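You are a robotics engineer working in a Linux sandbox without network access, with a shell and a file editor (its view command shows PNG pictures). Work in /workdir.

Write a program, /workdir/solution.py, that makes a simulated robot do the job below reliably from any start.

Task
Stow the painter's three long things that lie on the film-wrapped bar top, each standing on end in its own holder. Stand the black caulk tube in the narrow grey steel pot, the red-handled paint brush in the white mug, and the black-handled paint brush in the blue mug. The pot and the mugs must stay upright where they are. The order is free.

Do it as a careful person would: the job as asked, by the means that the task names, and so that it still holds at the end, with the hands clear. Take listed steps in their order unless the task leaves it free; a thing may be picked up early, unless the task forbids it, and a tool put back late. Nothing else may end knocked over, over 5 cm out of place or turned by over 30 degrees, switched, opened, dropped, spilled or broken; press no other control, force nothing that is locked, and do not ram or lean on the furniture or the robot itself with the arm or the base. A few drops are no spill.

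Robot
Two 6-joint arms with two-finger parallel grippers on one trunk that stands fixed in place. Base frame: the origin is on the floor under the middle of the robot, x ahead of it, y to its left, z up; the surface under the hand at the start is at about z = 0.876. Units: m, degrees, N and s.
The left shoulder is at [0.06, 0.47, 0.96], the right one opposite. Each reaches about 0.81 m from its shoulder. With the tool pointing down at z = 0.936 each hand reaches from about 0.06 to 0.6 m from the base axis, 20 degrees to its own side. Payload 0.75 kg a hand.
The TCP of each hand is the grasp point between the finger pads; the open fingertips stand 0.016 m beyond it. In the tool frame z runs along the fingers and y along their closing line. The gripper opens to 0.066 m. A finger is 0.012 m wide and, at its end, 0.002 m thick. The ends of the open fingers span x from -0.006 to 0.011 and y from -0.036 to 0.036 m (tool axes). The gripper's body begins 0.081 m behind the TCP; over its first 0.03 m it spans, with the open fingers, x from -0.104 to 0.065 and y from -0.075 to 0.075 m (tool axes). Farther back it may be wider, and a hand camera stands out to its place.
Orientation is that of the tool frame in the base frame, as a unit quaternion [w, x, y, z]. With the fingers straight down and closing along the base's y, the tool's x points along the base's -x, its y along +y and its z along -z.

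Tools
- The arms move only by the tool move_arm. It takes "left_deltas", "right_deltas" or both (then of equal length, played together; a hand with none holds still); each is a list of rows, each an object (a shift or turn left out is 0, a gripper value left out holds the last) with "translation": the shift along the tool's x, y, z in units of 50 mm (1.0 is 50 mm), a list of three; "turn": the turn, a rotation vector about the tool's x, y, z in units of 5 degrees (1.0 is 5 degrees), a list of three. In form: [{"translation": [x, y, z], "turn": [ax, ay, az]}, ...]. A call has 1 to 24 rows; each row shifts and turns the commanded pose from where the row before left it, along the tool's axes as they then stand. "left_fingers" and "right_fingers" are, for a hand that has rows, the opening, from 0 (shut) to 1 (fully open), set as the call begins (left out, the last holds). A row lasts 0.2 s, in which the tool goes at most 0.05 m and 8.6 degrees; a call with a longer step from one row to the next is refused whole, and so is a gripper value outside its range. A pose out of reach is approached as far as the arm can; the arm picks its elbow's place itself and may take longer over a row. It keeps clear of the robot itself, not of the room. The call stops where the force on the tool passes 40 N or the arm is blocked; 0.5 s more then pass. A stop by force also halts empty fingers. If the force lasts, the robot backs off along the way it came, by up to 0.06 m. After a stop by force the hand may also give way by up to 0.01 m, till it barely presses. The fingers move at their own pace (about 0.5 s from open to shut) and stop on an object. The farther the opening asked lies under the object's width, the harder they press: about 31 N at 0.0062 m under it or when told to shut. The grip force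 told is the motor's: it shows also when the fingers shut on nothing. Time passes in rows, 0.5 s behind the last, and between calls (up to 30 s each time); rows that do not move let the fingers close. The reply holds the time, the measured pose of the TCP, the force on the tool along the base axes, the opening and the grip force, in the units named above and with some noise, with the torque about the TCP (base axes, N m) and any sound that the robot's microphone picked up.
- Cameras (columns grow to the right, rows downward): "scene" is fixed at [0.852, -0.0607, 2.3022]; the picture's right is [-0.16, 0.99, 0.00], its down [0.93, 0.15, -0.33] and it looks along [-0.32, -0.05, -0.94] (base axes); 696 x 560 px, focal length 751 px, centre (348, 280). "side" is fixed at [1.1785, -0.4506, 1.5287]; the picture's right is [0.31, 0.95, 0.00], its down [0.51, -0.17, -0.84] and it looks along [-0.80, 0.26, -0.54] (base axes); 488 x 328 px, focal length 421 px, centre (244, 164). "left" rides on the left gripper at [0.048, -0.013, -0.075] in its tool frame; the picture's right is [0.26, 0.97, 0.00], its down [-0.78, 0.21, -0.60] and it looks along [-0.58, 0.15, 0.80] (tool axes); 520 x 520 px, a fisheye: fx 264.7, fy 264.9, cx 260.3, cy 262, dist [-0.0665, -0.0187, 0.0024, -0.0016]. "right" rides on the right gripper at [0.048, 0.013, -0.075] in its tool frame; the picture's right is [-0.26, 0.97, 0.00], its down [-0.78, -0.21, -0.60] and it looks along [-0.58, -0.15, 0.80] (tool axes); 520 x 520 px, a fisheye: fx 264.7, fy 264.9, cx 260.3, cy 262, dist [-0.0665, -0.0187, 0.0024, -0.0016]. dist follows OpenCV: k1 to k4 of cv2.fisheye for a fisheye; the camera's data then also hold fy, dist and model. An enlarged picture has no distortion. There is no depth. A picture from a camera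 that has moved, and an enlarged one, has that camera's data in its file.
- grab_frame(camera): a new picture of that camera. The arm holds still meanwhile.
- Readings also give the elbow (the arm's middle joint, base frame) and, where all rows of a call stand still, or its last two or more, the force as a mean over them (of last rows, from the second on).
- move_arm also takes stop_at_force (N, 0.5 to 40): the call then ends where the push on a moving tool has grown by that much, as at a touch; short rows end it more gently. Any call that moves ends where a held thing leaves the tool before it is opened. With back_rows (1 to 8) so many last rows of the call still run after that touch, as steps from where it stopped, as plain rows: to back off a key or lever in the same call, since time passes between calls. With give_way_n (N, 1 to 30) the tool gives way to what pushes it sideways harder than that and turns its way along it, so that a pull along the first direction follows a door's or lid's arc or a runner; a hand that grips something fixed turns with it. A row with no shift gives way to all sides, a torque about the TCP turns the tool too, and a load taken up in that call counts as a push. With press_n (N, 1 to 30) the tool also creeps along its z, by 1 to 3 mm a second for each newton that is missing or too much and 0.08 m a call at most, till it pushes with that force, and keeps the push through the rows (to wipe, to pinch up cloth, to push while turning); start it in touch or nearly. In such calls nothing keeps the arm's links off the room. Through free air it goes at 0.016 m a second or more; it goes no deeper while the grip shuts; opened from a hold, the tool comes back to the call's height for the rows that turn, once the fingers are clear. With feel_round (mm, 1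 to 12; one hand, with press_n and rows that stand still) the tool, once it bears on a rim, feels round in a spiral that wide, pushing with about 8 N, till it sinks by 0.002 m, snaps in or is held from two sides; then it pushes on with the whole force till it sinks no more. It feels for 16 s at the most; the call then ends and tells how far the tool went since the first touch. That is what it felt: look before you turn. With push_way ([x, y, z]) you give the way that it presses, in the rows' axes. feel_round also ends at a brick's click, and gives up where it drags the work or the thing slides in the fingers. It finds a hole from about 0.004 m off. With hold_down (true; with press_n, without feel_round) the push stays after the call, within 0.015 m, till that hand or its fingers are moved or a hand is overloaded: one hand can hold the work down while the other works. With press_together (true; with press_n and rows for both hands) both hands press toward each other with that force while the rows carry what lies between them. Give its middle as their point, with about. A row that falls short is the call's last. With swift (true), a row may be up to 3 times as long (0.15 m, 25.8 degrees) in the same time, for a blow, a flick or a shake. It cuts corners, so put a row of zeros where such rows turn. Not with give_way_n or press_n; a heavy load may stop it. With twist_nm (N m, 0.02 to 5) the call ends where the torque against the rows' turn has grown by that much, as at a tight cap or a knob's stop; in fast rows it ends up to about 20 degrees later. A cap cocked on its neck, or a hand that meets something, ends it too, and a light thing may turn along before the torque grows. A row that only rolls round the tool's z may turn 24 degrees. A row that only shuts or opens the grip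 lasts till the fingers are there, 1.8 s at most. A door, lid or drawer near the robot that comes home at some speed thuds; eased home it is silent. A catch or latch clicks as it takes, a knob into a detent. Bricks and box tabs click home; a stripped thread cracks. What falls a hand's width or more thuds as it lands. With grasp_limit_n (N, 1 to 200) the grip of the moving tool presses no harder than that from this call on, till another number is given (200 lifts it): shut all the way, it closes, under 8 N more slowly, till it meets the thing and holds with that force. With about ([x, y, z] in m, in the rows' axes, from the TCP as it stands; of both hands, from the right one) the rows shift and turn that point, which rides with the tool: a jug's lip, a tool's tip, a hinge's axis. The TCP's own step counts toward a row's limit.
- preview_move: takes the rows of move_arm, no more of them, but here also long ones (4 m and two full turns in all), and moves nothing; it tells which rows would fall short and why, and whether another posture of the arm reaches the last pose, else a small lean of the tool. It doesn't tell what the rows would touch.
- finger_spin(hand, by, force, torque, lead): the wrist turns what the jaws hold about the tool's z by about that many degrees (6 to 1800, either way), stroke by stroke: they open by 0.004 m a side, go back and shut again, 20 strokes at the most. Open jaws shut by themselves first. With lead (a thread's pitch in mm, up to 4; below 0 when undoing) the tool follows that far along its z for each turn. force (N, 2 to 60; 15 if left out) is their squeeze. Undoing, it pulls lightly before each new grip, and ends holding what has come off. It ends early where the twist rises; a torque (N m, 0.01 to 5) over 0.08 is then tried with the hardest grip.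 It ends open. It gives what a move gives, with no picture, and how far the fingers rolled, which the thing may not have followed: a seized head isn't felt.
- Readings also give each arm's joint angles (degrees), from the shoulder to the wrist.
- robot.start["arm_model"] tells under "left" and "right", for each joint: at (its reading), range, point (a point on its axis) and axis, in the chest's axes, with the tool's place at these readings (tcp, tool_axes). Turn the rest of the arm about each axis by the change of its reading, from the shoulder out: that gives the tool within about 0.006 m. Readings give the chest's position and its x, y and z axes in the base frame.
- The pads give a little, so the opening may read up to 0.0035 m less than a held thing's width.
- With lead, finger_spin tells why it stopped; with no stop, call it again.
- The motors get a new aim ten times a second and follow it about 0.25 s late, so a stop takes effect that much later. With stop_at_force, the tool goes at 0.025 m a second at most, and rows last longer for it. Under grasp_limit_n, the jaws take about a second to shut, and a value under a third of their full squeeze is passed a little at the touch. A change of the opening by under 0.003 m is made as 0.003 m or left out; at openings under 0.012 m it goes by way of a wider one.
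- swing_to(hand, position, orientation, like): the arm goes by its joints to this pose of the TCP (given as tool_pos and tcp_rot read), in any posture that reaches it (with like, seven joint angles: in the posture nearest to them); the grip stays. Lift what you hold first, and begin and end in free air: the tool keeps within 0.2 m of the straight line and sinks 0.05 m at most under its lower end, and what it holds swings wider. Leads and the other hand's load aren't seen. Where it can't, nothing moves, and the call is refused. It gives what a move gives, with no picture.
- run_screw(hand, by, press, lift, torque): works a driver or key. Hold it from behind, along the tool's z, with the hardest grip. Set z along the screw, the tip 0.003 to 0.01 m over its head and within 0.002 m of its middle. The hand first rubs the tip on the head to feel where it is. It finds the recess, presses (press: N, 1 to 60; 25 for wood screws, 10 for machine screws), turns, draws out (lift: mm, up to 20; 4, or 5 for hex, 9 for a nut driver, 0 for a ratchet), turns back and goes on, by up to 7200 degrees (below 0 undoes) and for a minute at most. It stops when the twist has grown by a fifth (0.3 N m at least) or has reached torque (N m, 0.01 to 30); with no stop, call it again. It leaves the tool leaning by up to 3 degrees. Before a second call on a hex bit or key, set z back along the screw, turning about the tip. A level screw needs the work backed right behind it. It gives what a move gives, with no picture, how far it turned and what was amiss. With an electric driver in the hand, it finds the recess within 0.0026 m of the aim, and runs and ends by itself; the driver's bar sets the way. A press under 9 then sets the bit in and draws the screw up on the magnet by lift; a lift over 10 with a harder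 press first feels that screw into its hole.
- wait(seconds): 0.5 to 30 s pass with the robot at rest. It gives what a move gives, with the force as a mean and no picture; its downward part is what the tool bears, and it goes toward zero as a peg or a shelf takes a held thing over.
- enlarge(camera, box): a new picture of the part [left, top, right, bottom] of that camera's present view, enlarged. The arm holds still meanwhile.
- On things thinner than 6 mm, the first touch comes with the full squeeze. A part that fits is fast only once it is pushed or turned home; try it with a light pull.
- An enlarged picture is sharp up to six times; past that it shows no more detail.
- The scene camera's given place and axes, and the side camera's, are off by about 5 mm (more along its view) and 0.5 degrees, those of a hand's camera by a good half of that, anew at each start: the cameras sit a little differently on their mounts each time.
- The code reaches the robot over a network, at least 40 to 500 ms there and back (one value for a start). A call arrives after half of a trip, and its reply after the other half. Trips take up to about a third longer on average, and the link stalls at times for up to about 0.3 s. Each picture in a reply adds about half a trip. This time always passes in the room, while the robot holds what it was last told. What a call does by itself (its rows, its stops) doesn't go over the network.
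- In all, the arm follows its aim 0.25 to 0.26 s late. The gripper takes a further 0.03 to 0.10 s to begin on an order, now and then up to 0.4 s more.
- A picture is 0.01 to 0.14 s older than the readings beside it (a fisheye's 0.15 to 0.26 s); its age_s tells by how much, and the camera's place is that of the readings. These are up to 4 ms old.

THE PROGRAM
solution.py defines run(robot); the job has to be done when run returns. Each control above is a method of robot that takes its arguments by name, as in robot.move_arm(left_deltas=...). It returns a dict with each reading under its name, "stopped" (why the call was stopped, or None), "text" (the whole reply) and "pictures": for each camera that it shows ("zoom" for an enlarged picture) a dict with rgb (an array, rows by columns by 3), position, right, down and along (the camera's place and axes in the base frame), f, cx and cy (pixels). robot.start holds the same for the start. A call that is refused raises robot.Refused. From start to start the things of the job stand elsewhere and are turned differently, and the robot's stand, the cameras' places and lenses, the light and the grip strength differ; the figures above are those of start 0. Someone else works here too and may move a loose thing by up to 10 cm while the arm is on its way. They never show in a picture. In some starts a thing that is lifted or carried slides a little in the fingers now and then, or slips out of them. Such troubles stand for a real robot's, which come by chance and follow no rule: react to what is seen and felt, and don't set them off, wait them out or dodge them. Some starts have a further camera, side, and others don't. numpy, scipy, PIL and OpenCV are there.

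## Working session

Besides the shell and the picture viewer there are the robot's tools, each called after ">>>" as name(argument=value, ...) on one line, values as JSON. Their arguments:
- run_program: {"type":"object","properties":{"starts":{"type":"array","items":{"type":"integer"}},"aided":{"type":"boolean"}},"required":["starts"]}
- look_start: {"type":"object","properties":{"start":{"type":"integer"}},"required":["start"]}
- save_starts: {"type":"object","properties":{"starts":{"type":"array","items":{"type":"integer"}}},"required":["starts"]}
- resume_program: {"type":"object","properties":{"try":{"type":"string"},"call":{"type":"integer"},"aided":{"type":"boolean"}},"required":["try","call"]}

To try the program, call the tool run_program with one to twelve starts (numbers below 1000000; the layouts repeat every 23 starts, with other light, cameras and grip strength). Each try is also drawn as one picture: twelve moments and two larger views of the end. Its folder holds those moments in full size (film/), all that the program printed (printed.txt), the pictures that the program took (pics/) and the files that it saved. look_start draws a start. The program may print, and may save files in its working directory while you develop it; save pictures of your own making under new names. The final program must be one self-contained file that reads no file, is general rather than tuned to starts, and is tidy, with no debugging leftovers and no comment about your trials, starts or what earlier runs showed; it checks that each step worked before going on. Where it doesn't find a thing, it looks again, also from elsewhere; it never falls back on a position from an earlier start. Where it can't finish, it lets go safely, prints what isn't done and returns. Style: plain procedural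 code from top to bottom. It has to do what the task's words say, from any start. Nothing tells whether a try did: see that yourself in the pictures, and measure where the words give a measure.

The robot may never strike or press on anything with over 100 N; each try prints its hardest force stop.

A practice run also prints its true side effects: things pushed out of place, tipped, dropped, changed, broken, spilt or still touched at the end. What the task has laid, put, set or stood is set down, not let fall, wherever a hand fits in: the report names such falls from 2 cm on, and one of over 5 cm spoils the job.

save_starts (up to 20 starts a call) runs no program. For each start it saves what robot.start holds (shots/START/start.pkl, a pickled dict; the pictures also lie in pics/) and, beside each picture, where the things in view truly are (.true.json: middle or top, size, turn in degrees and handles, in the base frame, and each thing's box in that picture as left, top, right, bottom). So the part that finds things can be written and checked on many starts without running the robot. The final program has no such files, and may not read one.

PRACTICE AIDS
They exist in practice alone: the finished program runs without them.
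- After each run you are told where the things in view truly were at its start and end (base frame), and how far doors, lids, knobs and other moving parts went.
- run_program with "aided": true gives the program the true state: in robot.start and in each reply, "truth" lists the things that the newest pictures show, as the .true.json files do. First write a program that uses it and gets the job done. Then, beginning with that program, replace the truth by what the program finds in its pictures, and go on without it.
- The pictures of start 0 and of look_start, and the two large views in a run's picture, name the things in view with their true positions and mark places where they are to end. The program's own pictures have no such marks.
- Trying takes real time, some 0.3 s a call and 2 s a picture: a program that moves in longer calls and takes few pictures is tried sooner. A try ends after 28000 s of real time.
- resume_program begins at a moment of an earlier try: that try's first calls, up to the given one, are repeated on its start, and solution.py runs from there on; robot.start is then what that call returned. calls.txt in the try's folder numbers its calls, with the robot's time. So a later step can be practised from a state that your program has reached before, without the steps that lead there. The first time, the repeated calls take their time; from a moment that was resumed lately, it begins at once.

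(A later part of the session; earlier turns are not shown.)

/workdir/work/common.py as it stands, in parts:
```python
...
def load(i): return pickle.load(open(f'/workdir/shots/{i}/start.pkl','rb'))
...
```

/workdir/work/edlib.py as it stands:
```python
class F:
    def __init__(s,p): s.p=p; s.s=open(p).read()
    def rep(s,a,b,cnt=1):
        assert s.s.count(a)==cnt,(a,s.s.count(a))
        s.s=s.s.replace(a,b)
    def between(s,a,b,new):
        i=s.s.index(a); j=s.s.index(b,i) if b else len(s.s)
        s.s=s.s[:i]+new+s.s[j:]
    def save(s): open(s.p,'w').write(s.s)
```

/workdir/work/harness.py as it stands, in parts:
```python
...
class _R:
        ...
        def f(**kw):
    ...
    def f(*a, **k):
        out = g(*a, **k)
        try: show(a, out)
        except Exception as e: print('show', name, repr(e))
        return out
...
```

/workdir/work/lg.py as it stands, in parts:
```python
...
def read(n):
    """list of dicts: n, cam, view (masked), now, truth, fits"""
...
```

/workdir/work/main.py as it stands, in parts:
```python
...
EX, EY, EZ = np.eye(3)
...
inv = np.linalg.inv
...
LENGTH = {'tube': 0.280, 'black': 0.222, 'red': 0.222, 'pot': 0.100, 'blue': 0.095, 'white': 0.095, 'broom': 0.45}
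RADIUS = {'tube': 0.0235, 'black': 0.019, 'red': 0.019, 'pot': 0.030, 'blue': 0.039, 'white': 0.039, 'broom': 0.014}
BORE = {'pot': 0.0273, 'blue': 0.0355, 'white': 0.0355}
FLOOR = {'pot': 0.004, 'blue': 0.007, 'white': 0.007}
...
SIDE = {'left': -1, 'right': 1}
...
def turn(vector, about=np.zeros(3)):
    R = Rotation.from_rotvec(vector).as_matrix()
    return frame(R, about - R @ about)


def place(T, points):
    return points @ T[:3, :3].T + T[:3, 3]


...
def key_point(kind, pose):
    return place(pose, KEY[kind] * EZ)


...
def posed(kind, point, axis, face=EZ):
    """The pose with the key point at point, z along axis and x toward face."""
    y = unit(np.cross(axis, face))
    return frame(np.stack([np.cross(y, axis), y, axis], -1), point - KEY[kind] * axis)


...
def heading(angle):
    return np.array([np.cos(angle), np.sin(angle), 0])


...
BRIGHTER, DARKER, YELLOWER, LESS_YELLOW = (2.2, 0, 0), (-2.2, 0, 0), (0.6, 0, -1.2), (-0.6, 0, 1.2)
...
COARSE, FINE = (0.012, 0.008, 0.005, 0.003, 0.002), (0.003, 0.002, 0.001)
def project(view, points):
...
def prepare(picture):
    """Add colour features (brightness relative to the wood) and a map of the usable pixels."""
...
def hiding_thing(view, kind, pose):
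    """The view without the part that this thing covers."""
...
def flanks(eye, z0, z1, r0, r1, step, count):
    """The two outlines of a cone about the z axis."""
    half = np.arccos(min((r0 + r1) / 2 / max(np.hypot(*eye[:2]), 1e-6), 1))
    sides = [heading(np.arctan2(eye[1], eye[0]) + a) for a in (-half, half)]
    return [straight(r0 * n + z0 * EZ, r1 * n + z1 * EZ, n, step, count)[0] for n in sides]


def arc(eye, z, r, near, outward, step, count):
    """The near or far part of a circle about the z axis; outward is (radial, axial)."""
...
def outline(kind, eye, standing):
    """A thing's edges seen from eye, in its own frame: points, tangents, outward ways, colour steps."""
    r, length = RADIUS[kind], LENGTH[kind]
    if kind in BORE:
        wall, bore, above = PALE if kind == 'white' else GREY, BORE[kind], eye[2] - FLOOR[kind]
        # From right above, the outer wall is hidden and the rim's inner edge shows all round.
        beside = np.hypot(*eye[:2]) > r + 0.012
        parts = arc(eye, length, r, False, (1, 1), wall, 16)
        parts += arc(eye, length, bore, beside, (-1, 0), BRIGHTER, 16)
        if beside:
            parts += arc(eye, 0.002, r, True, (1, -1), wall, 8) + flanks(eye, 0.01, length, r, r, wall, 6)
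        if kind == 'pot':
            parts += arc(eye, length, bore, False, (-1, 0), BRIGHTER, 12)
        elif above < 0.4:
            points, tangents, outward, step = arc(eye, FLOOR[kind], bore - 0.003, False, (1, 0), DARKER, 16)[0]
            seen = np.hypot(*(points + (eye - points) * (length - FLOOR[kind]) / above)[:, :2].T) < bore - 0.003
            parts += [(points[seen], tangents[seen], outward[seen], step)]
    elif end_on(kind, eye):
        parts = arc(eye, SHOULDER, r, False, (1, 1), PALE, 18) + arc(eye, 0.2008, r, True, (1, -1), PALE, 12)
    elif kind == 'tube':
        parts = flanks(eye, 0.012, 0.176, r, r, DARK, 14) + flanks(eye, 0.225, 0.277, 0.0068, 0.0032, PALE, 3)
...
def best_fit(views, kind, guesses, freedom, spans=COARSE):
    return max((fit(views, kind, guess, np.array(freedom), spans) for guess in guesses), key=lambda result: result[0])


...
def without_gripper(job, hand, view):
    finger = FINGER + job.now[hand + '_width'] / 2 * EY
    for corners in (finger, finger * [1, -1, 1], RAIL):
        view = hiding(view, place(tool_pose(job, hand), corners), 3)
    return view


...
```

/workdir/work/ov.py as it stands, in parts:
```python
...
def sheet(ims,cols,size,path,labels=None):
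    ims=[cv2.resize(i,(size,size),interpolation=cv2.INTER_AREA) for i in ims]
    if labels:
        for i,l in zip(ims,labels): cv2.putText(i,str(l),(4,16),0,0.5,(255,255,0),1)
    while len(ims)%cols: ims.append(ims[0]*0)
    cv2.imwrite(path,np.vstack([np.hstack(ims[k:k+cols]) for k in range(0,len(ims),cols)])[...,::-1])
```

```bash
cd /workdir/work; cat > mugset.py <<'E'
from lg import *
D=[]
for r in ['14:1','14:4','14:10','18:101','18:102','18:103','18:104']:
    E=read(r); seq=-1
    for i,e in enumerate(E):
        if e['cam']!='zoom': continue
        h=[f for f in e['fits'] if f[0]=='held']; m=[f for f in e['fits'] if f[0]=='fit' and f[1] in BORE]
        if not h or not m: continue
        hv=[x for x in E[:i] if x['cam'] in SIDE][-1]; hand=hv['cam']
        first=E[i-1]['cam']!=hand
        D.append(dict(r=r,n=e['n'],hand=hand,kind=h[-1][1],held=h[-1][3],holder=m[-1][1],score=m[-1][2],pose=m[-1][3],zoom=e['pic'],wide=hv['pic'],now=e['now'],first=first))
pickle.dump(D,open('mugs.pkl','wb'))
for d in D: print(d['r'],d['n'],d['holder'],d['first'],'%.2f'%d['score'],np.round(key_point(d['holder'],d['pose'])*1000),np.round(d['pose'][:3,2],2),np.round(place(inv(d['pose']),d['zoom']['position'])*1000))
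E
python3 mugset.py | awk '{print}' | head -130
```

```text
14:1 83 blue True 0.84 [582.  69. 970.] [ 0.01 -0.02  1.  ] [-101.   14.  353.]
14:1 87 blue False 0.77 [581.  68. 970.] [ 0.01 -0.02  1.  ] [-108.   23.  324.]
14:1 94 blue False 0.71 [581.  71. 970.] [ 0.01 -0.02  1.  ] [-111.   16.  275.]
14:1 187 white True 0.53 [458. 311. 970.] [-0.2  -0.09  0.98] [-20. -26. 369.]
14:1 193 white False 0.35 [451. 317. 969.] [-0.2  -0.09  0.98] [-100.  -48.  325.]
14:1 199 white False 0.27 [451. 320. 969.] [-0.2  -0.09  0.98] [-110.  -48.  279.]
14:4 143 blue True 0.74 [596. 143. 992.] [ 0.04 -0.    1.  ] [-50.  15. 336.]
14:4 148 blue False 0.70 [596. 143. 992.] [ 0.04 -0.    1.  ] [-49.  10. 326.]
14:4 153 blue False 0.71 [593. 144. 992.] [ 0.04 -0.    1.  ] [-43.   8. 274.]
14:4 197 white True 0.55 [494. 389. 969.] [-0.25 -0.14  0.96] [-30. -12. 369.]
14:4 203 white False 0.32 [493. 389. 969.] [-0.25 -0.14  0.96] [-108.  -63.  314.]
14:4 209 white False 0.25 [490. 390. 968.] [-0.25 -0.14  0.96] [-109.  -66.  267.]
14:4 279 pot True 0.75 [ 551. -247.  979.] [-0.01  0.02  1.  ] [-114.   20.  335.]
14:4 284 pot False 0.66 [ 548. -242.  979.] [-0.01  0.02  1.  ] [-39.  34. 311.]
14:4 294 pot True 0.77 [ 551. -247.  980.] [-0.    0.01  1.  ] [-114.   23.  336.]
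14:4 302 pot False 0.67 [ 548. -242.  979.] [-0.    0.01  1.  ] [-36.  35. 312.]
14:4 309 pot False 0.64 [ 548. -243.  979.] [-0.    0.01  1.  ] [-43.  37. 298.]
14:4 335 pot True 0.74 [ 551. -247.  979.] [-0.    0.02  1.  ] [-111.   16.  345.]
14:4 341 pot False 0.68 [ 547. -242.  978.] [-0.    0.02  1.  ] [-30.  28. 312.]
14:4 347 pot False 0.64 [ 548. -243.  978.] [-0.    0.02  1.  ] [-39.  30. 310.]
14:4 357 pot False 0.55 [ 547. -242.  978.] [-0.    0.02  1.  ] [-35.  30. 283.]
14:4 364 pot False 0.36 [ 548. -242.  978.] [-0.    0.02  1.  ] [-39.  29. 249.]
14:10 55 pot True 0.76 [ 656. -343.  985.] [0.01 0.05 1.  ] [-112.   -0.  320.]
14:10 62 pot False 0.63 [ 653. -341.  984.] [0.01 0.05 1.  ] [-43.  27. 314.]
14:10 66 pot False 0.60 [ 653. -339.  984.] [0.01 0.05 1.  ] [-45.  29. 296.]
14:10 78 pot False 0.56 [ 653. -338.  984.] [0.01 0.05 1.  ] [-47.  27. 274.]
14:10 85 pot False 0.38 [ 654. -336.  984.] [0.01 0.05 1.  ] [-50.  28. 235.]
14:10 134 blue True 0.94 [601. 170. 983.] [-0.04 -0.04  1.  ] [-47.  14. 347.]
14:10 138 blue False 0.92 [601. 168. 983.] [-0.04 -0.04  1.  ] [-53.   7. 321.]
14:10 143 blue False 0.88 [601. 166. 982.] [-0.04 -0.04  1.  ] [-55.   7. 274.]
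14:10 210 white True 0.57 [495. 417. 962.] [-0.23 -0.17  0.96] [-27. -19. 377.]
14:10 217 white False 0.27 [503. 419. 965.] [-0.23 -0.17  0.96] [-112.  -66.  319.]
14:10 227 white True 0.59 [495. 417. 962.] [-0.24 -0.16  0.96] [-27. -19. 383.]
14:10 233 white False 0.26 [503. 419. 965.] [-0.24 -0.16  0.96] [-116.  -65.  323.]
14:10 243 white True 0.74 [489. 416. 974.] [ 0.   -0.05  1.  ] [-89. -55. 354.]
14:10 248 white False 0.74 [490. 414. 974.] [ 0.   -0.05  1.  ] [-94. -63. 319.]
14:10 253 white False 0.69 [491. 412. 974.] [ 0.   -0.05  1.  ] [-93. -63. 273.]
18:101 35 pot True 0.77 [ 611. -401.  975.] [0.01 0.01 1.  ] [-108.   27.  336.]
18:101 43 pot False 0.69 [ 611. -400.  975.] [0.01 0.01 1.  ] [-41.  39. 309.]
18:101 49 pot False 0.67 [ 611. -401.  975.] [0.01 0.01 1.  ] [-43.  39. 295.]
18:101 57 pot False 0.61 [ 609. -400.  975.] [0.01 0.01 1.  ] [-40.  38. 269.]
18:101 64 pot False 0.58 [ 611. -399.  975.] [0.01 0.01 1.  ] [-44.  39. 228.]
18:101 127 blue True 0.68 [684.  90. 994.] [-0.06  0.1   0.99] [-78.  16. 339.]
18:101 131 blue False 0.67 [681.  92. 994.] [-0.06  0.1   0.99] [-103.   18.  314.]
18:101 138 blue True 0.68 [685.  90. 996.] [-0.06  0.1   0.99] [-78.  19. 348.]
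18:101 142 blue False 0.58 [679.  93. 995.] [-0.06  0.1   0.99] [-99.  26. 317.]
18:101 150 blue True 0.68 [685.  91. 997.] [-0.06  0.11  0.99] [-74.  23. 343.]
18:101 154 blue False 0.56 [678.  93. 996.] [-0.06  0.11  0.99] [-98.  26. 309.]
18:101 161 blue True 0.69 [684.  90. 996.] [-0.06  0.1   0.99] [-78.  20. 346.]
18:101 164 blue False 0.61 [680.  93. 995.] [-0.06  0.1   0.99] [-90.  21. 316.]
18:101 173 blue True 0.68 [684.  90. 996.] [-0.06  0.11  0.99] [-76.  21. 343.]
18:101 177 blue False 0.57 [679.  93. 995.] [-0.06  0.11  0.99] [-98.  25. 313.]
18:101 221 white True 0.48 [484. 376. 983.] [-0.04  0.09  1.  ] [-31. -21. 367.]
18:101 227 white False 0.42 [481. 377. 982.] [-0.04  0.09  1.  ] [-25.  -6. 336.]
18:101 233 white False 0.52 [477. 380. 982.] [-0.04  0.09  1.  ] [-23.  -8. 282.]
18:101 277 blue True 0.72 [682.  89. 993.] [-0.06  0.1   0.99] [-89.  14. 339.]
18:101 280 blue False 0.59 [678.  93. 992.] [-0.06  0.1   0.99] [-99.  12. 304.]
18:101 289 blue True 0.71 [681.  89. 990.] [-0.05  0.1   0.99] [-87.  14. 337.]
18:101 293 blue False 0.61 [677.  93. 990.] [-0.05  0.1   0.99] [-110.   19.  302.]
18:101 301 blue True 0.70 [681.  90. 990.] [-0.05  0.1   0.99] [-87.  15. 334.]
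18:101 304 blue False 0.66 [678.  93. 990.] [-0.05  0.1   0.99] [-101.   14.  303.]
18:101 313 blue True 0.70 [681.  90. 990.] [-0.05  0.1   0.99] [-86.  14. 332.]
18:101 317 blue False 0.58 [677.  93. 990.] [-0.05  0.1   0.99] [-110.   19.  300.]
18:101 326 blue True 0.70 [681.  90. 990.] [-0.05  0.1   0.99] [-86.  15. 333.]
18:101 330 blue False 0.60 [677.  93. 990.] [-0.05  0.1   0.99] [-110.   19.  300.]
18:101 338 blue True 0.71 [681.  90. 990.] [-0.05  0.1   0.99] [-88.  16. 335.]
18:101 341 blue False 0.67 [679.  92. 990.] [-0.05  0.1   0.99] [-102.   13.  304.]
18:101 382 blue True 0.71 [682.  89. 993.] [-0.05  0.1   0.99] [-89.  18. 342.]
18:101 385 blue False 0.59 [678.  93. 992.] [-0.05  0.1   0.99] [-100.   13.  305.]
18:101 395 blue True 0.71 [681.  90. 990.] [-0.05  0.1   0.99] [-84.  17. 333.]
18:101 399 blue False 0.64 [678.  93. 990.] [-0.05  0.1   0.99] [-110.   15.  302.]
18:101 409 blue True 0.71 [681.  90. 990.] [-0.05  0.1   0.99] [-86.  15. 332.]
18:101 412 blue False 0.66 [679.  93. 990.] [-0.05  0.1   0.99] [-102.   10.  300.]
18:101 422 blue True 0.71 [681.  90. 990.] [-0.05  0.1   0.99] [-85.  16. 332.]
18:101 426 blue False 0.61 [677.  93. 990.] [-0.05  0.1   0.99] [-110.   17.  299.]
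18:101 434 blue True 0.71 [681.  89. 990.] [-0.05  0.1   0.99] [-85.  17. 334.]
18:101 437 blue False 0.67 [679.  92. 990.] [-0.05  0.1   0.99] [-102.   11.  302.]
18:101 446 blue True 0.71 [681.  90. 990.] [-0.05  0.1   0.99] [-85.  15. 331.]
18:101 450 blue False 0.61 [677.  93. 989.] [-0.05  0.1   0.99] [-112.   17.  298.]
18:101 492 blue True 0.72 [683.  89. 993.] [-0.06  0.1   0.99] [-89.  16. 341.]
18:101 495 blue False 0.59 [678.  93. 992.] [-0.06  0.1   0.99] [-100.   12.  303.]
18:101 504 blue True 0.70 [681.  90. 991.] [-0.05  0.1   0.99] [-84.  15. 334.]
18:101 507 blue False 0.66 [678.  93. 990.] [-0.05  0.1   0.99] [-103.   12.  304.]
18:101 516 blue True 0.71 [681.  90. 990.] [-0.05  0.1   0.99] [-86.  18. 335.]
18:101 519 blue False 0.66 [678.  92. 990.] [-0.05  0.1   0.99] [-102.   12.  305.]
18:101 528 blue True 0.71 [681.  90. 990.] [-0.05  0.1   0.99] [-87.  17. 334.]
18:101 531 blue False 0.68 [679.  92. 990.] [-0.05  0.1   0.99] [-101.   14.  304.]
18:101 540 blue True 0.71 [681.  90. 990.] [-0.05  0.1   0.99] [-85.  16. 332.]
18:101 543 blue False 0.66 [678.  92. 990.] [-0.05  0.1   0.99] [-103.   12.  304.]
18:101 552 blue True 0.71 [681.  90. 990.] [-0.05  0.1   0.99] [-86.  16. 334.]
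18:101 555 blue False 0.65 [678.  92. 990.] [-0.05  0.1   0.99] [-103.   13.  304.]
18:102 30 pot True 0.64 [ 657. -349.  983.] [-0.01  0.04  1.  ] [-118.   12.  330.]
18:102 34 pot False 0.65 [ 654. -346.  983.] [-0.01  0.04  1.  ] [-38.  19. 324.]
18:102 38 pot False 0.57 [ 655. -345.  983.] [-0.01  0.04  1.  ] [-38.  24. 304.]
18:102 43 pot False 0.51 [ 654. -344.  982.] [-0.01  0.04  1.  ] [-42.  22. 279.]
18:102 53 pot False 0.46 [ 656. -343.  982.] [-0.01  0.04  1.  ] [-44.  22. 246.]
18:102 118 blue True 0.56 [596. 170. 993.] [-0.02 -0.03  1.  ] [-28.   7. 339.]
18:102 121 blue False 0.54 [596. 170. 993.] [-0.02 -0.03  1.  ] [-28.   8. 332.]
18:102 126 blue False 0.63 [596. 168. 993.] [-0.02 -0.03  1.  ] [-35.  11. 283.]
18:102 168 white True 0.48 [487. 417. 981.] [ 0.04 -0.02  1.  ] [-34.  -5. 362.]
18:102 173 white False 0.42 [488. 416. 981.] [ 0.04 -0.02  1.  ] [-25.   0. 341.]
18:102 179 white False 0.47 [490. 414. 980.] [ 0.04 -0.02  1.  ] [-24.   3. 290.]
18:103 26 pot True 0.75 [ 547. -278.  974.] [-0.03 -0.02  1.  ] [-107.   25.  344.]
18:103 35 pot False 0.65 [ 545. -280.  974.] [-0.03 -0.02  1.  ] [-46.  42. 307.]
18:103 41 pot False 0.63 [ 545. -279.  974.] [-0.03 -0.02  1.  ] [-47.  41. 294.]
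18:103 50 pot False 0.50 [ 543. -279.  974.] [-0.03 -0.02  1.  ] [-46.  39. 266.]
18:103 57 pot False 0.42 [ 541. -279.  974.] [-0.03 -0.02  1.  ] [-48.  40. 227.]
18:103 165 blue True 0.51 [584.  92. 979.] [0.05 0.01 1.  ] [-18.  48. 365.]
18:103 170 blue False 0.35 [586.  96. 979.] [0.05 0.01 1.  ] [-10.  10. 333.]
18:103 237 white True 0.46 [498. 337. 969.] [-0.   -0.01  1.  ] [-33.  36. 374.]
18:103 243 white False 0.24 [493. 342. 969.] [-0.   -0.01  1.  ] [-20.  -2. 342.]
18:103 251 white True 0.53 [497. 336. 970.] [0.08 0.04 1.  ] [-47.  26. 372.]
18:103 257 white False 0.35 [493. 342. 970.] [0.08 0.04 1.  ] [-17.  -1. 342.]
18:103 262 white False 0.18 [491. 341. 970.] [0.08 0.04 1.  ] [-18.   6. 296.]
18:103 273 white True 0.43 [497. 336. 968.] [0.04 0.04 1.  ] [-40.  31. 382.]
18:103 279 white False 0.39 [492. 341. 968.] [0.04 0.04 1.  ] [-16.  -3. 345.]
18:103 286 white False 0.23 [492. 342. 968.] [0.04 0.03 1.  ] [-24.   5. 297.]
18:103 336 blue True 0.39 [585.  92. 978.] [ 0.01 -0.    1.  ] [ -1.  50. 361.]
18:103 340 blue False 0.33 [585. 100. 978.] [ 0.01 -0.    1.  ] [-15.   9. 339.]
18:103 346 blue False 0.25 [588.  97. 978.] [ 0.01 -0.    1.  ] [-22.  24. 293.]
18:104 29 pot True 0.67 [ 542. -343.  974.] [-0.02 -0.02  1.  ] [-103.   45.  345.]
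18:104 39 pot False 0.63 [ 542. -341.  974.] [-0.02 -0.02  1.  ] [-46.  43. 312.]
18:104 47 pot False 0.60 [ 543. -341.  974.] [-0.02 -0.02  1.  ] [-45.  45. 293.]
18:104 57 pot False 0.44 [ 542. -341.  974.] [-0.02 -0.02  1.  ] [-44.  44. 259.]
18:104 63 pot False 0.28 [ 541. -340.  974.] [-0.02 -0.02  1.  ] [-45.  46. 231.]
18:104 106 blue True 0.62 [600.  73. 996.] [-0.02 -0.02  1.  ] [-26.  13. 339.]
18:104 110 blue False 0.50 [598.  73. 996.] [-0.02 -0.02  1.  ] [-33.  22. 316.]
18:104 115 blue False 0.58 [597.  72. 996.] [-0.02 -0.02  1.  ] [-36.  21. 281.]
18:104 156 white True 0.50 [486. 318. 976.] [ 0.03 -0.01  1.  ] [-30. -11. 367.]
18:104 161 white False 0.45 [487. 316. 976.] [ 0.03 -0.01  1.  ] [-25.  -6. 337.]
```

```bash
cd /workdir/work; cat > mv.py <<'E'
from lg import *
import main
D={(d['r'],d['n']):d for d in pickle.load(open('mugs.pkl','rb'))}
def zview(d,key='zoom'):
    job=SimpleNamespace(now=d['now'])
    return hiding_thing(without_gripper(job,d['hand'],prepare(d[key])),d['kind'],d['held'])
def circ(im,v,pose,r,z,c,s):
    p=project(v,place(pose,np.array([r*heading(a)+z*EZ for a in np.radians(np.arange(0,360,3))])))
    for a in p: cv2.circle(im,tuple(np.rint((a+0.5)*s-0.5).astype(int).tolist()),1,c,-1)
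def show(v,H,pose,s=1.5):
    im=cv2.resize(v['rgb'],None,fx=s,fy=s,interpolation=cv2.INTER_CUBIC)
    circ(im,v,pose,RADIUS[H],LENGTH[H],(0,255,0),s); circ(im,v,pose,BORE[H],LENGTH[H],(255,0,255),s); circ(im,v,pose,BORE[H]-0.003,FLOOR[H],(255,255,0),s)
    return im
if __name__=='__main__':
    ims=[];lab=[]
    for k in [('18:103',257),('18:103',262),('18:103',170),('18:104',161),('18:102',173),('18:102',121)]:
        d=D[k]; v=zview(d); print(v['rgb'].shape)
        ims.append(show(v,d['holder'],d['pose'])); lab.append(str(k))
    sheet(ims,3,640,'a.png',lab)
E
python3 mv.py
```

```text
(520, 520, 3)
(520, 520, 3)
(520, 520, 3)
(520, 520, 3)
(520, 520, 3)
(520, 520, 3)
```

View /workdir/work/a.png

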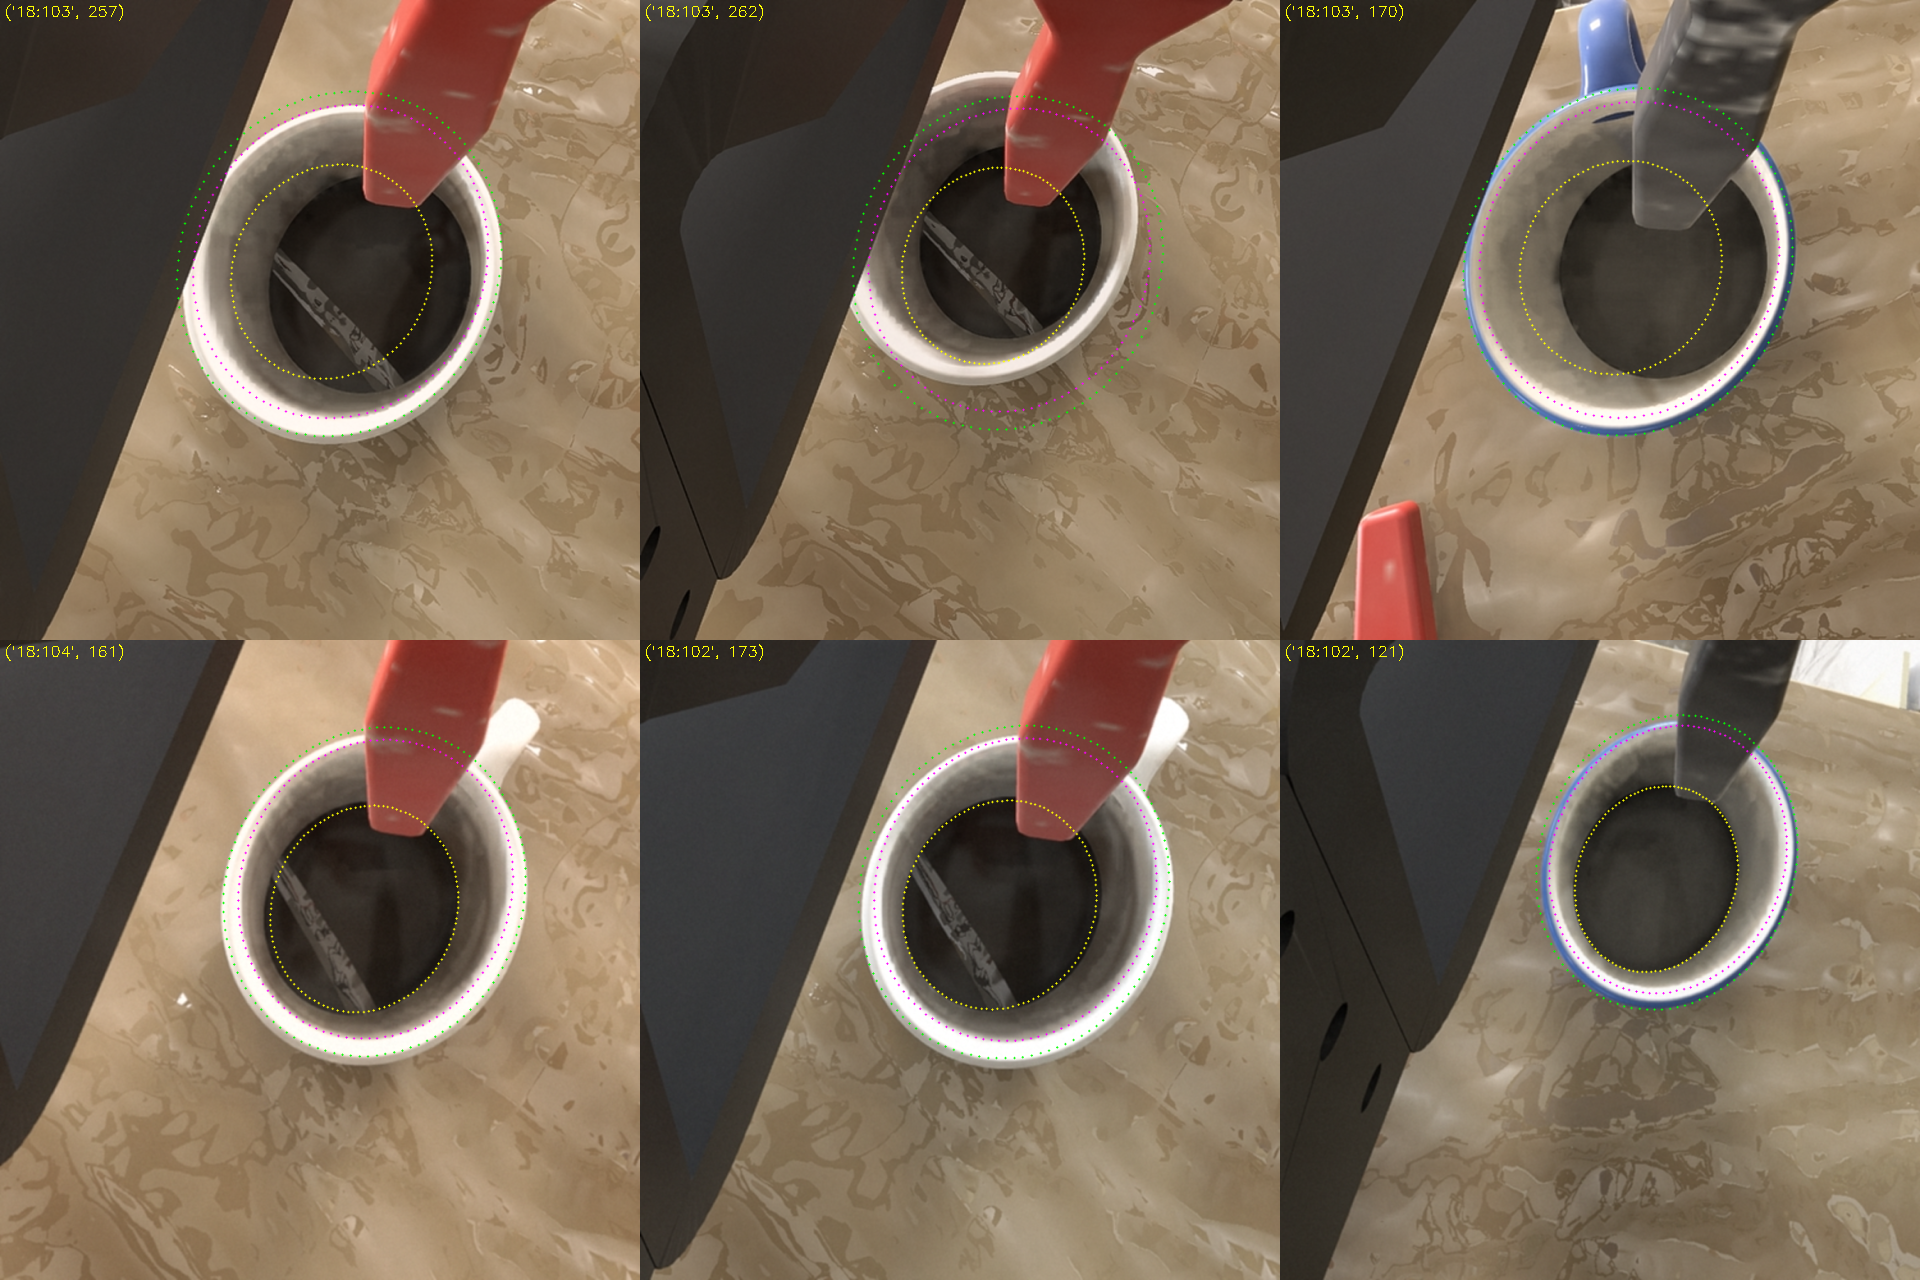

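```bash
cd /workdir/work; cp main.py main_v4.py; python3 - <<'E'
from edlib import F
f=F('main.py')
f.rep("""        # From right above, the outer wall is hidden and the rim's inner edge shows all round.
        beside = np.hypot(*eye[:2]) > r + 0.012
        parts = arc(eye, length, r, False, (1, 1), wall, 16)
        parts += arc(eye, length, bore, beside, (-1, 0), BRIGHTER, 16)
        if beside:
            parts += arc(eye, 0.002, r, True, (1, -1), wall, 8) + flanks(eye, 0.01, length, r, r, wall, 6)
        if kind == 'pot':
""","""        # From right above, the outer wall is hidden, and a mug's rounded lip shows no inner edge.
        beside = np.hypot(*eye[:2]) > r + 0.012
        parts = arc(eye, length, r, False, (1, 1), wall, 16 if beside or kind == 'pot' else 28)
        if beside or kind == 'pot':
            parts += arc(eye, length, bore, beside, (-1, 0), BRIGHTER, 16)
        if beside:
            parts += arc(eye, 0.002, r, True, (1, -1), wall, 8) + flanks(eye, 0.01, length, r, r, wall, 6)
        if kind == 'pot':
""")
f.save()
E
cat > mv2.py <<'E'
from mv import *
import time
def tilted(kind,pose,tilts):
    rim=key_point(kind,pose); up=posed(kind,rim,EZ,EX)
    return [pose]+[turn(t*heading(a),rim)@up for t in tilts for a in np.arange(0,2*np.pi,0.06/t)]
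ims=[];lab=[];seen={}
for k,d in D.items():
    H=d['holder']
    if H=='pot' or (k[0]=='18:101' and k[1]>235): continue
    v=zview(d); t=time.time()
    s,p=best_fit([v],H,tilted(H,d['pose'],(0.06,0.12)),(0.01,0.01,0.012,0.06,0.06,0),(0.008,0.005)+FINE)
    print(k,H,d['first'],'%.2f -> %.2f'%(d['score'],s),np.round(key_point(H,d['pose'])*1000),np.round(key_point(H,p)*1000),np.round(d['pose'][:2,2],2),np.round(p[:2,2],2),np.round(place(inv(p),v['position'])*1000),'%.1fs'%(time.time()-t))
    ims.append(show(v,H,p)); lab.append('%s %d %.2f'%(k[0],k[1],s))
sheet(ims[-30:],6,330,'a.png',lab[-30:])
E
OMP_NUM_THREADS=1 python3 mv2.py
```

```text
('14:1', 83) blue True 0.84 -> 0.70 [582.  69. 970.] [582.  69. 970.] [ 0.01 -0.02] [ 0.01 -0.02] [-101.   13.  353.] 0.3s
('14:1', 87) blue False 0.77 -> 0.79 [581.  68. 970.] [582.  68. 967.] [ 0.01 -0.02] [ 0.02 -0.01] [-110.   21.  328.] 0.3s
('14:1', 94) blue False 0.71 -> 0.78 [581.  71. 970.] [584.  70. 963.] [ 0.01 -0.02] [ 0.02 -0.02] [-116.   17.  280.] 0.3s
('14:1', 187) white True 0.53 -> 0.54 [458. 311. 970.] [461. 312. 951.] [-0.2  -0.09] [ 0.1  -0.01] [-105.  -46.  366.] 0.2s
('14:1', 193) white False 0.35 -> 0.46 [451. 317. 969.] [455. 322. 951.] [-0.2  -0.09] [ 0.09 -0.05] [-167.  -62.  301.] 0.2s
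('14:1', 199) white False 0.27 -> 0.37 [451. 320. 969.] [446. 320. 970.] [-0.2  -0.09] [ 0.03 -0.08] [-143.  -51.  249.] 0.3s
('14:4', 143) blue True 0.74 -> 0.75 [596. 143. 992.] [595. 143. 991.] [ 0.04 -0.  ] [-0.06  0.03] [-25.   7. 340.] 0.2s
('14:4', 148) blue False 0.70 -> 0.78 [596. 143. 992.] [595. 143. 991.] [ 0.04 -0.  ] [-0.05  0.04] [-27.   1. 330.] 0.2s
('14:4', 153) blue False 0.71 -> 0.79 [593. 144. 992.] [591. 143. 988.] [ 0.04 -0.  ] [-0.03  0.04] [-28.   0. 281.] 0.2s
('14:4', 197) white True 0.55 -> 0.62 [494. 389. 969.] [491. 389. 974.] [-0.25 -0.14] [-0.03  0.02] [-86. -55. 345.] 0.3s
('14:4', 203) white False 0.32 -> 0.64 [493. 389. 969.] [489. 388. 965.] [-0.25 -0.14] [-0.01  0.03] [-152.  -98.  272.] 0.2s
('14:4', 209) white False 0.25 -> 0.58 [490. 390. 968.] [484. 389. 965.] [-0.25 -0.14] [0.03 0.04] [-145.  -91.  219.] 0.2s
('14:10', 134) blue True 0.94 -> 0.77 [601. 170. 983.] [601. 170. 983.] [-0.04 -0.04] [-0.04 -0.03] [-47.  13. 347.] 0.2s
('14:10', 138) blue False 0.92 -> 0.83 [601. 168. 983.] [601. 168. 982.] [-0.04 -0.04] [-0.04 -0.04] [-53.   8. 322.] 0.3s
('14:10', 143) blue False 0.88 -> 0.82 [601. 166. 982.] [601. 166. 982.] [-0.04 -0.04] [-0.05 -0.05] [-54.   8. 274.] 0.3s
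('14:10', 210) white True 0.57 -> 0.56 [495. 417. 962.] [490. 416. 974.] [-0.23 -0.17] [ 0.   -0.06] [-87. -52. 348.] 0.3s
('14:10', 217) white False 0.27 -> 0.68 [503. 419. 965.] [492. 413. 974.] [-0.23 -0.17] [-0.01 -0.05] [-146.  -86.  269.] 0.3s
('14:10', 227) white True 0.59 -> 0.61 [495. 417. 962.] [490. 416. 974.] [-0.24 -0.16] [ 0.   -0.06] [-90. -48. 353.] 0.3s
('14:10', 233) white False 0.26 -> 0.67 [503. 419. 965.] [492. 413. 974.] [-0.24 -0.16] [-0.01 -0.06] [-152.  -82.  272.] 0.3s
('14:10', 243) white True 0.74 -> 0.60 [489. 416. 974.] [489. 416. 974.] [ 0.   -0.05] [ 0.   -0.05] [-89. -55. 354.] 0.3s
('14:10', 248) white False 0.74 -> 0.64 [490. 414. 974.] [490. 414. 974.] [ 0.   -0.05] [-0.   -0.05] [-94. -63. 319.] 0.2s
('14:10', 253) white False 0.69 -> 0.65 [491. 412. 974.] [492. 412. 973.] [ 0.   -0.05] [-0.   -0.06] [-93. -63. 275.] 0.2s
('18:101', 127) blue True 0.68 -> 0.68 [684.  90. 994.] [684.  90. 994.] [-0.06  0.1 ] [-0.06  0.1 ] [-78.  17. 340.] 0.3s
('18:101', 131) blue False 0.67 -> 0.74 [681.  92. 994.] [682.  91. 991.] [-0.06  0.1 ] [-0.05  0.1 ] [-105.   19.  316.] 0.3s
('18:101', 138) blue True 0.68 -> 0.69 [685.  90. 996.] [685.  90. 996.] [-0.06  0.1 ] [-0.06  0.1 ] [-78.  20. 347.] 0.3s
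('18:101', 142) blue False 0.58 -> 0.72 [679.  93. 995.] [680.  92. 991.] [-0.06  0.1 ] [-0.05  0.1 ] [-103.   26.  320.] 0.3s
('18:101', 150) blue True 0.68 -> 0.68 [685.  91. 997.] [685.  91. 997.] [-0.06  0.11] [-0.06  0.11] [-74.  23. 343.] 0.3s
('18:101', 154) blue False 0.56 -> 0.72 [678.  93. 996.] [680.  92. 990.] [-0.06  0.11] [-0.05  0.11] [-103.   26.  314.] 0.3s
('18:101', 161) blue True 0.69 -> 0.70 [684.  90. 996.] [684.  90. 996.] [-0.06  0.1 ] [-0.06  0.1 ] [-78.  21. 346.] 0.3s
('18:101', 164) blue False 0.61 -> 0.73 [680.  93. 995.] [681.  92. 992.] [-0.06  0.1 ] [-0.05  0.1 ] [-93.  22. 318.] 0.2s
('18:101', 173) blue True 0.68 -> 0.68 [684.  90. 996.] [684.  91. 996.] [-0.06  0.11] [-0.06  0.1 ] [-76.  21. 343.] 0.2s
('18:101', 177) blue False 0.57 -> 0.73 [679.  93. 995.] [680.  92. 991.] [-0.06  0.11] [-0.05  0.1 ] [-103.   27.  316.] 0.2s
('18:101', 221) white True 0.48 -> 0.72 [484. 376. 983.] [483. 375. 985.] [-0.04  0.09] [-0.05  0.07] [-27. -16. 365.] 0.2s
('18:101', 227) white False 0.42 -> 0.65 [481. 377. 982.] [480. 376. 984.] [-0.04  0.09] [-0.04  0.08] [-22.  -3. 335.] 0.2s
('18:101', 233) white False 0.52 -> 0.65 [477. 380. 982.] [476. 379. 982.] [-0.04  0.09] [-0.04  0.08] [-20.  -6. 283.] 0.2s
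('18:102', 118) blue True 0.56 -> 0.76 [596. 170. 993.] [596. 170. 991.] [-0.02 -0.03] [-0.02 -0.03] [-28.   8. 341.] 0.3s
('18:102', 121) blue False 0.54 -> 0.79 [596. 170. 993.] [597. 169. 989.] [-0.02 -0.03] [-0.02 -0.03] [-29.  11. 337.] 0.2s
('18:102', 126) blue False 0.63 -> 0.82 [596. 168. 993.] [596. 166. 987.] [-0.02 -0.03] [-0.03 -0.03] [-34.  13. 289.] 0.2s
('18:102', 168) white True 0.48 -> 0.64 [487. 417. 981.] [487. 415. 981.] [ 0.04 -0.02] [ 0.03 -0.05] [-31.   4. 363.] 0.2s
('18:102', 173) white False 0.42 -> 0.64 [488. 416. 981.] [487. 414. 981.] [ 0.04 -0.02] [ 0.03 -0.05] [-22.  10. 341.] 0.2s
('18:102', 179) white False 0.47 -> 0.58 [490. 414. 980.] [488. 412. 980.] [ 0.04 -0.02] [ 0.03 -0.05] [-21.  11. 291.] 0.2s
('18:103', 165) blue True 0.51 -> 0.62 [584.  92. 979.] [584.  93. 978.] [0.05 0.01] [-0.04  0.06] [  8.  35. 369.] 0.3s
('18:103', 170) blue False 0.35 -> 0.61 [586.  96. 979.] [587.  96. 983.] [0.05 0.01] [-0.03 -0.05] [ 11.  26. 328.] 0.2s
('18:103', 237) white True 0.46 -> 0.55 [498. 337. 969.] [498. 336. 971.] [-0.   -0.01] [0.04 0.02] [-46.  30. 372.] 0.2s
('18:103', 243) white False 0.24 -> 0.57 [493. 342. 969.] [492. 341. 961.] [-0.   -0.01] [-0.03 -0.07] [-11.  15. 350.] 0.2s
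('18:103', 251) white True 0.53 -> 0.53 [497. 336. 970.] [497. 336. 971.] [0.08 0.04] [0.07 0.03] [-46.  29. 371.] 0.2s
('18:103', 257) white False 0.35 -> 0.59 [493. 342. 970.] [492. 338. 966.] [0.08 0.04] [-0.02 -0.08] [  8.  31. 345.] 0.2s
('18:103', 262) white False 0.18 -> 0.60 [491. 341. 970.] [494. 350. 964.] [0.08 0.04] [ 0.06 -0.04] [-17.  13. 301.] 0.2s
('18:103', 273) white True 0.43 -> 0.55 [497. 336. 968.] [496. 335. 970.] [0.04 0.04] [-0.04  0.06] [-16.  26. 384.] 0.2s
('18:103', 279) white False 0.39 -> 0.58 [492. 341. 968.] [491. 339. 965.] [0.04 0.04] [-0.03 -0.09] [  2.  31. 347.] 0.2s
('18:103', 286) white False 0.23 -> 0.53 [492. 342. 968.] [494. 352. 962.] [0.04 0.03] [0.1  0.03] [-40.  -4. 300.] 0.2s
('18:103', 336) blue True 0.39 -> 0.63 [585.  92. 978.] [584.  93. 979.] [ 0.01 -0.  ] [-0.04  0.08] [ 12.  28. 364.] 0.2s
('18:103', 340) blue False 0.33 -> 0.57 [585. 100. 978.] [583.  99. 970.] [ 0.01 -0.  ] [-0.05  0.03] [  3.   1. 348.] 0.2s
('18:103', 346) blue False 0.25 -> 0.30 [588.  97. 978.] [592.  92. 967.] [ 0.01 -0.  ] [ 0.03 -0.03] [-30.  35. 303.] 0.2s
('18:104', 106) blue True 0.62 -> 0.89 [600.  73. 996.] [600.  73. 995.] [-0.02 -0.02] [-0.03 -0.02] [-26.  14. 340.] 0.3s
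('18:104', 110) blue False 0.50 -> 0.79 [598.  73. 996.] [599.  71. 986.] [-0.02 -0.02] [-0.05 -0.03] [-27.  27. 327.] 0.2s
('18:104', 115) blue False 0.58 -> 0.89 [597.  72. 996.] [598.  71. 990.] [-0.02 -0.02] [-0.03 -0.02] [-34.  22. 287.] 0.2s
('18:104', 156) white True 0.50 -> 0.63 [486. 318. 976.] [485. 316. 979.] [ 0.03 -0.01] [ 0.03 -0.03] [-30.  -5. 365.] 0.2s
('18:104', 161) white False 0.45 -> 0.62 [487. 316. 976.] [485. 315. 978.] [ 0.03 -0.01] [ 0.04 -0.04] [-26.   2. 335.] 0.2s
('18:104', 167) white False 0.48 -> 0.56 [488. 314. 976.] [487. 313. 977.] [ 0.03 -0.01] [ 0.04 -0.04] [-25.   2. 286.] 0.2s
```

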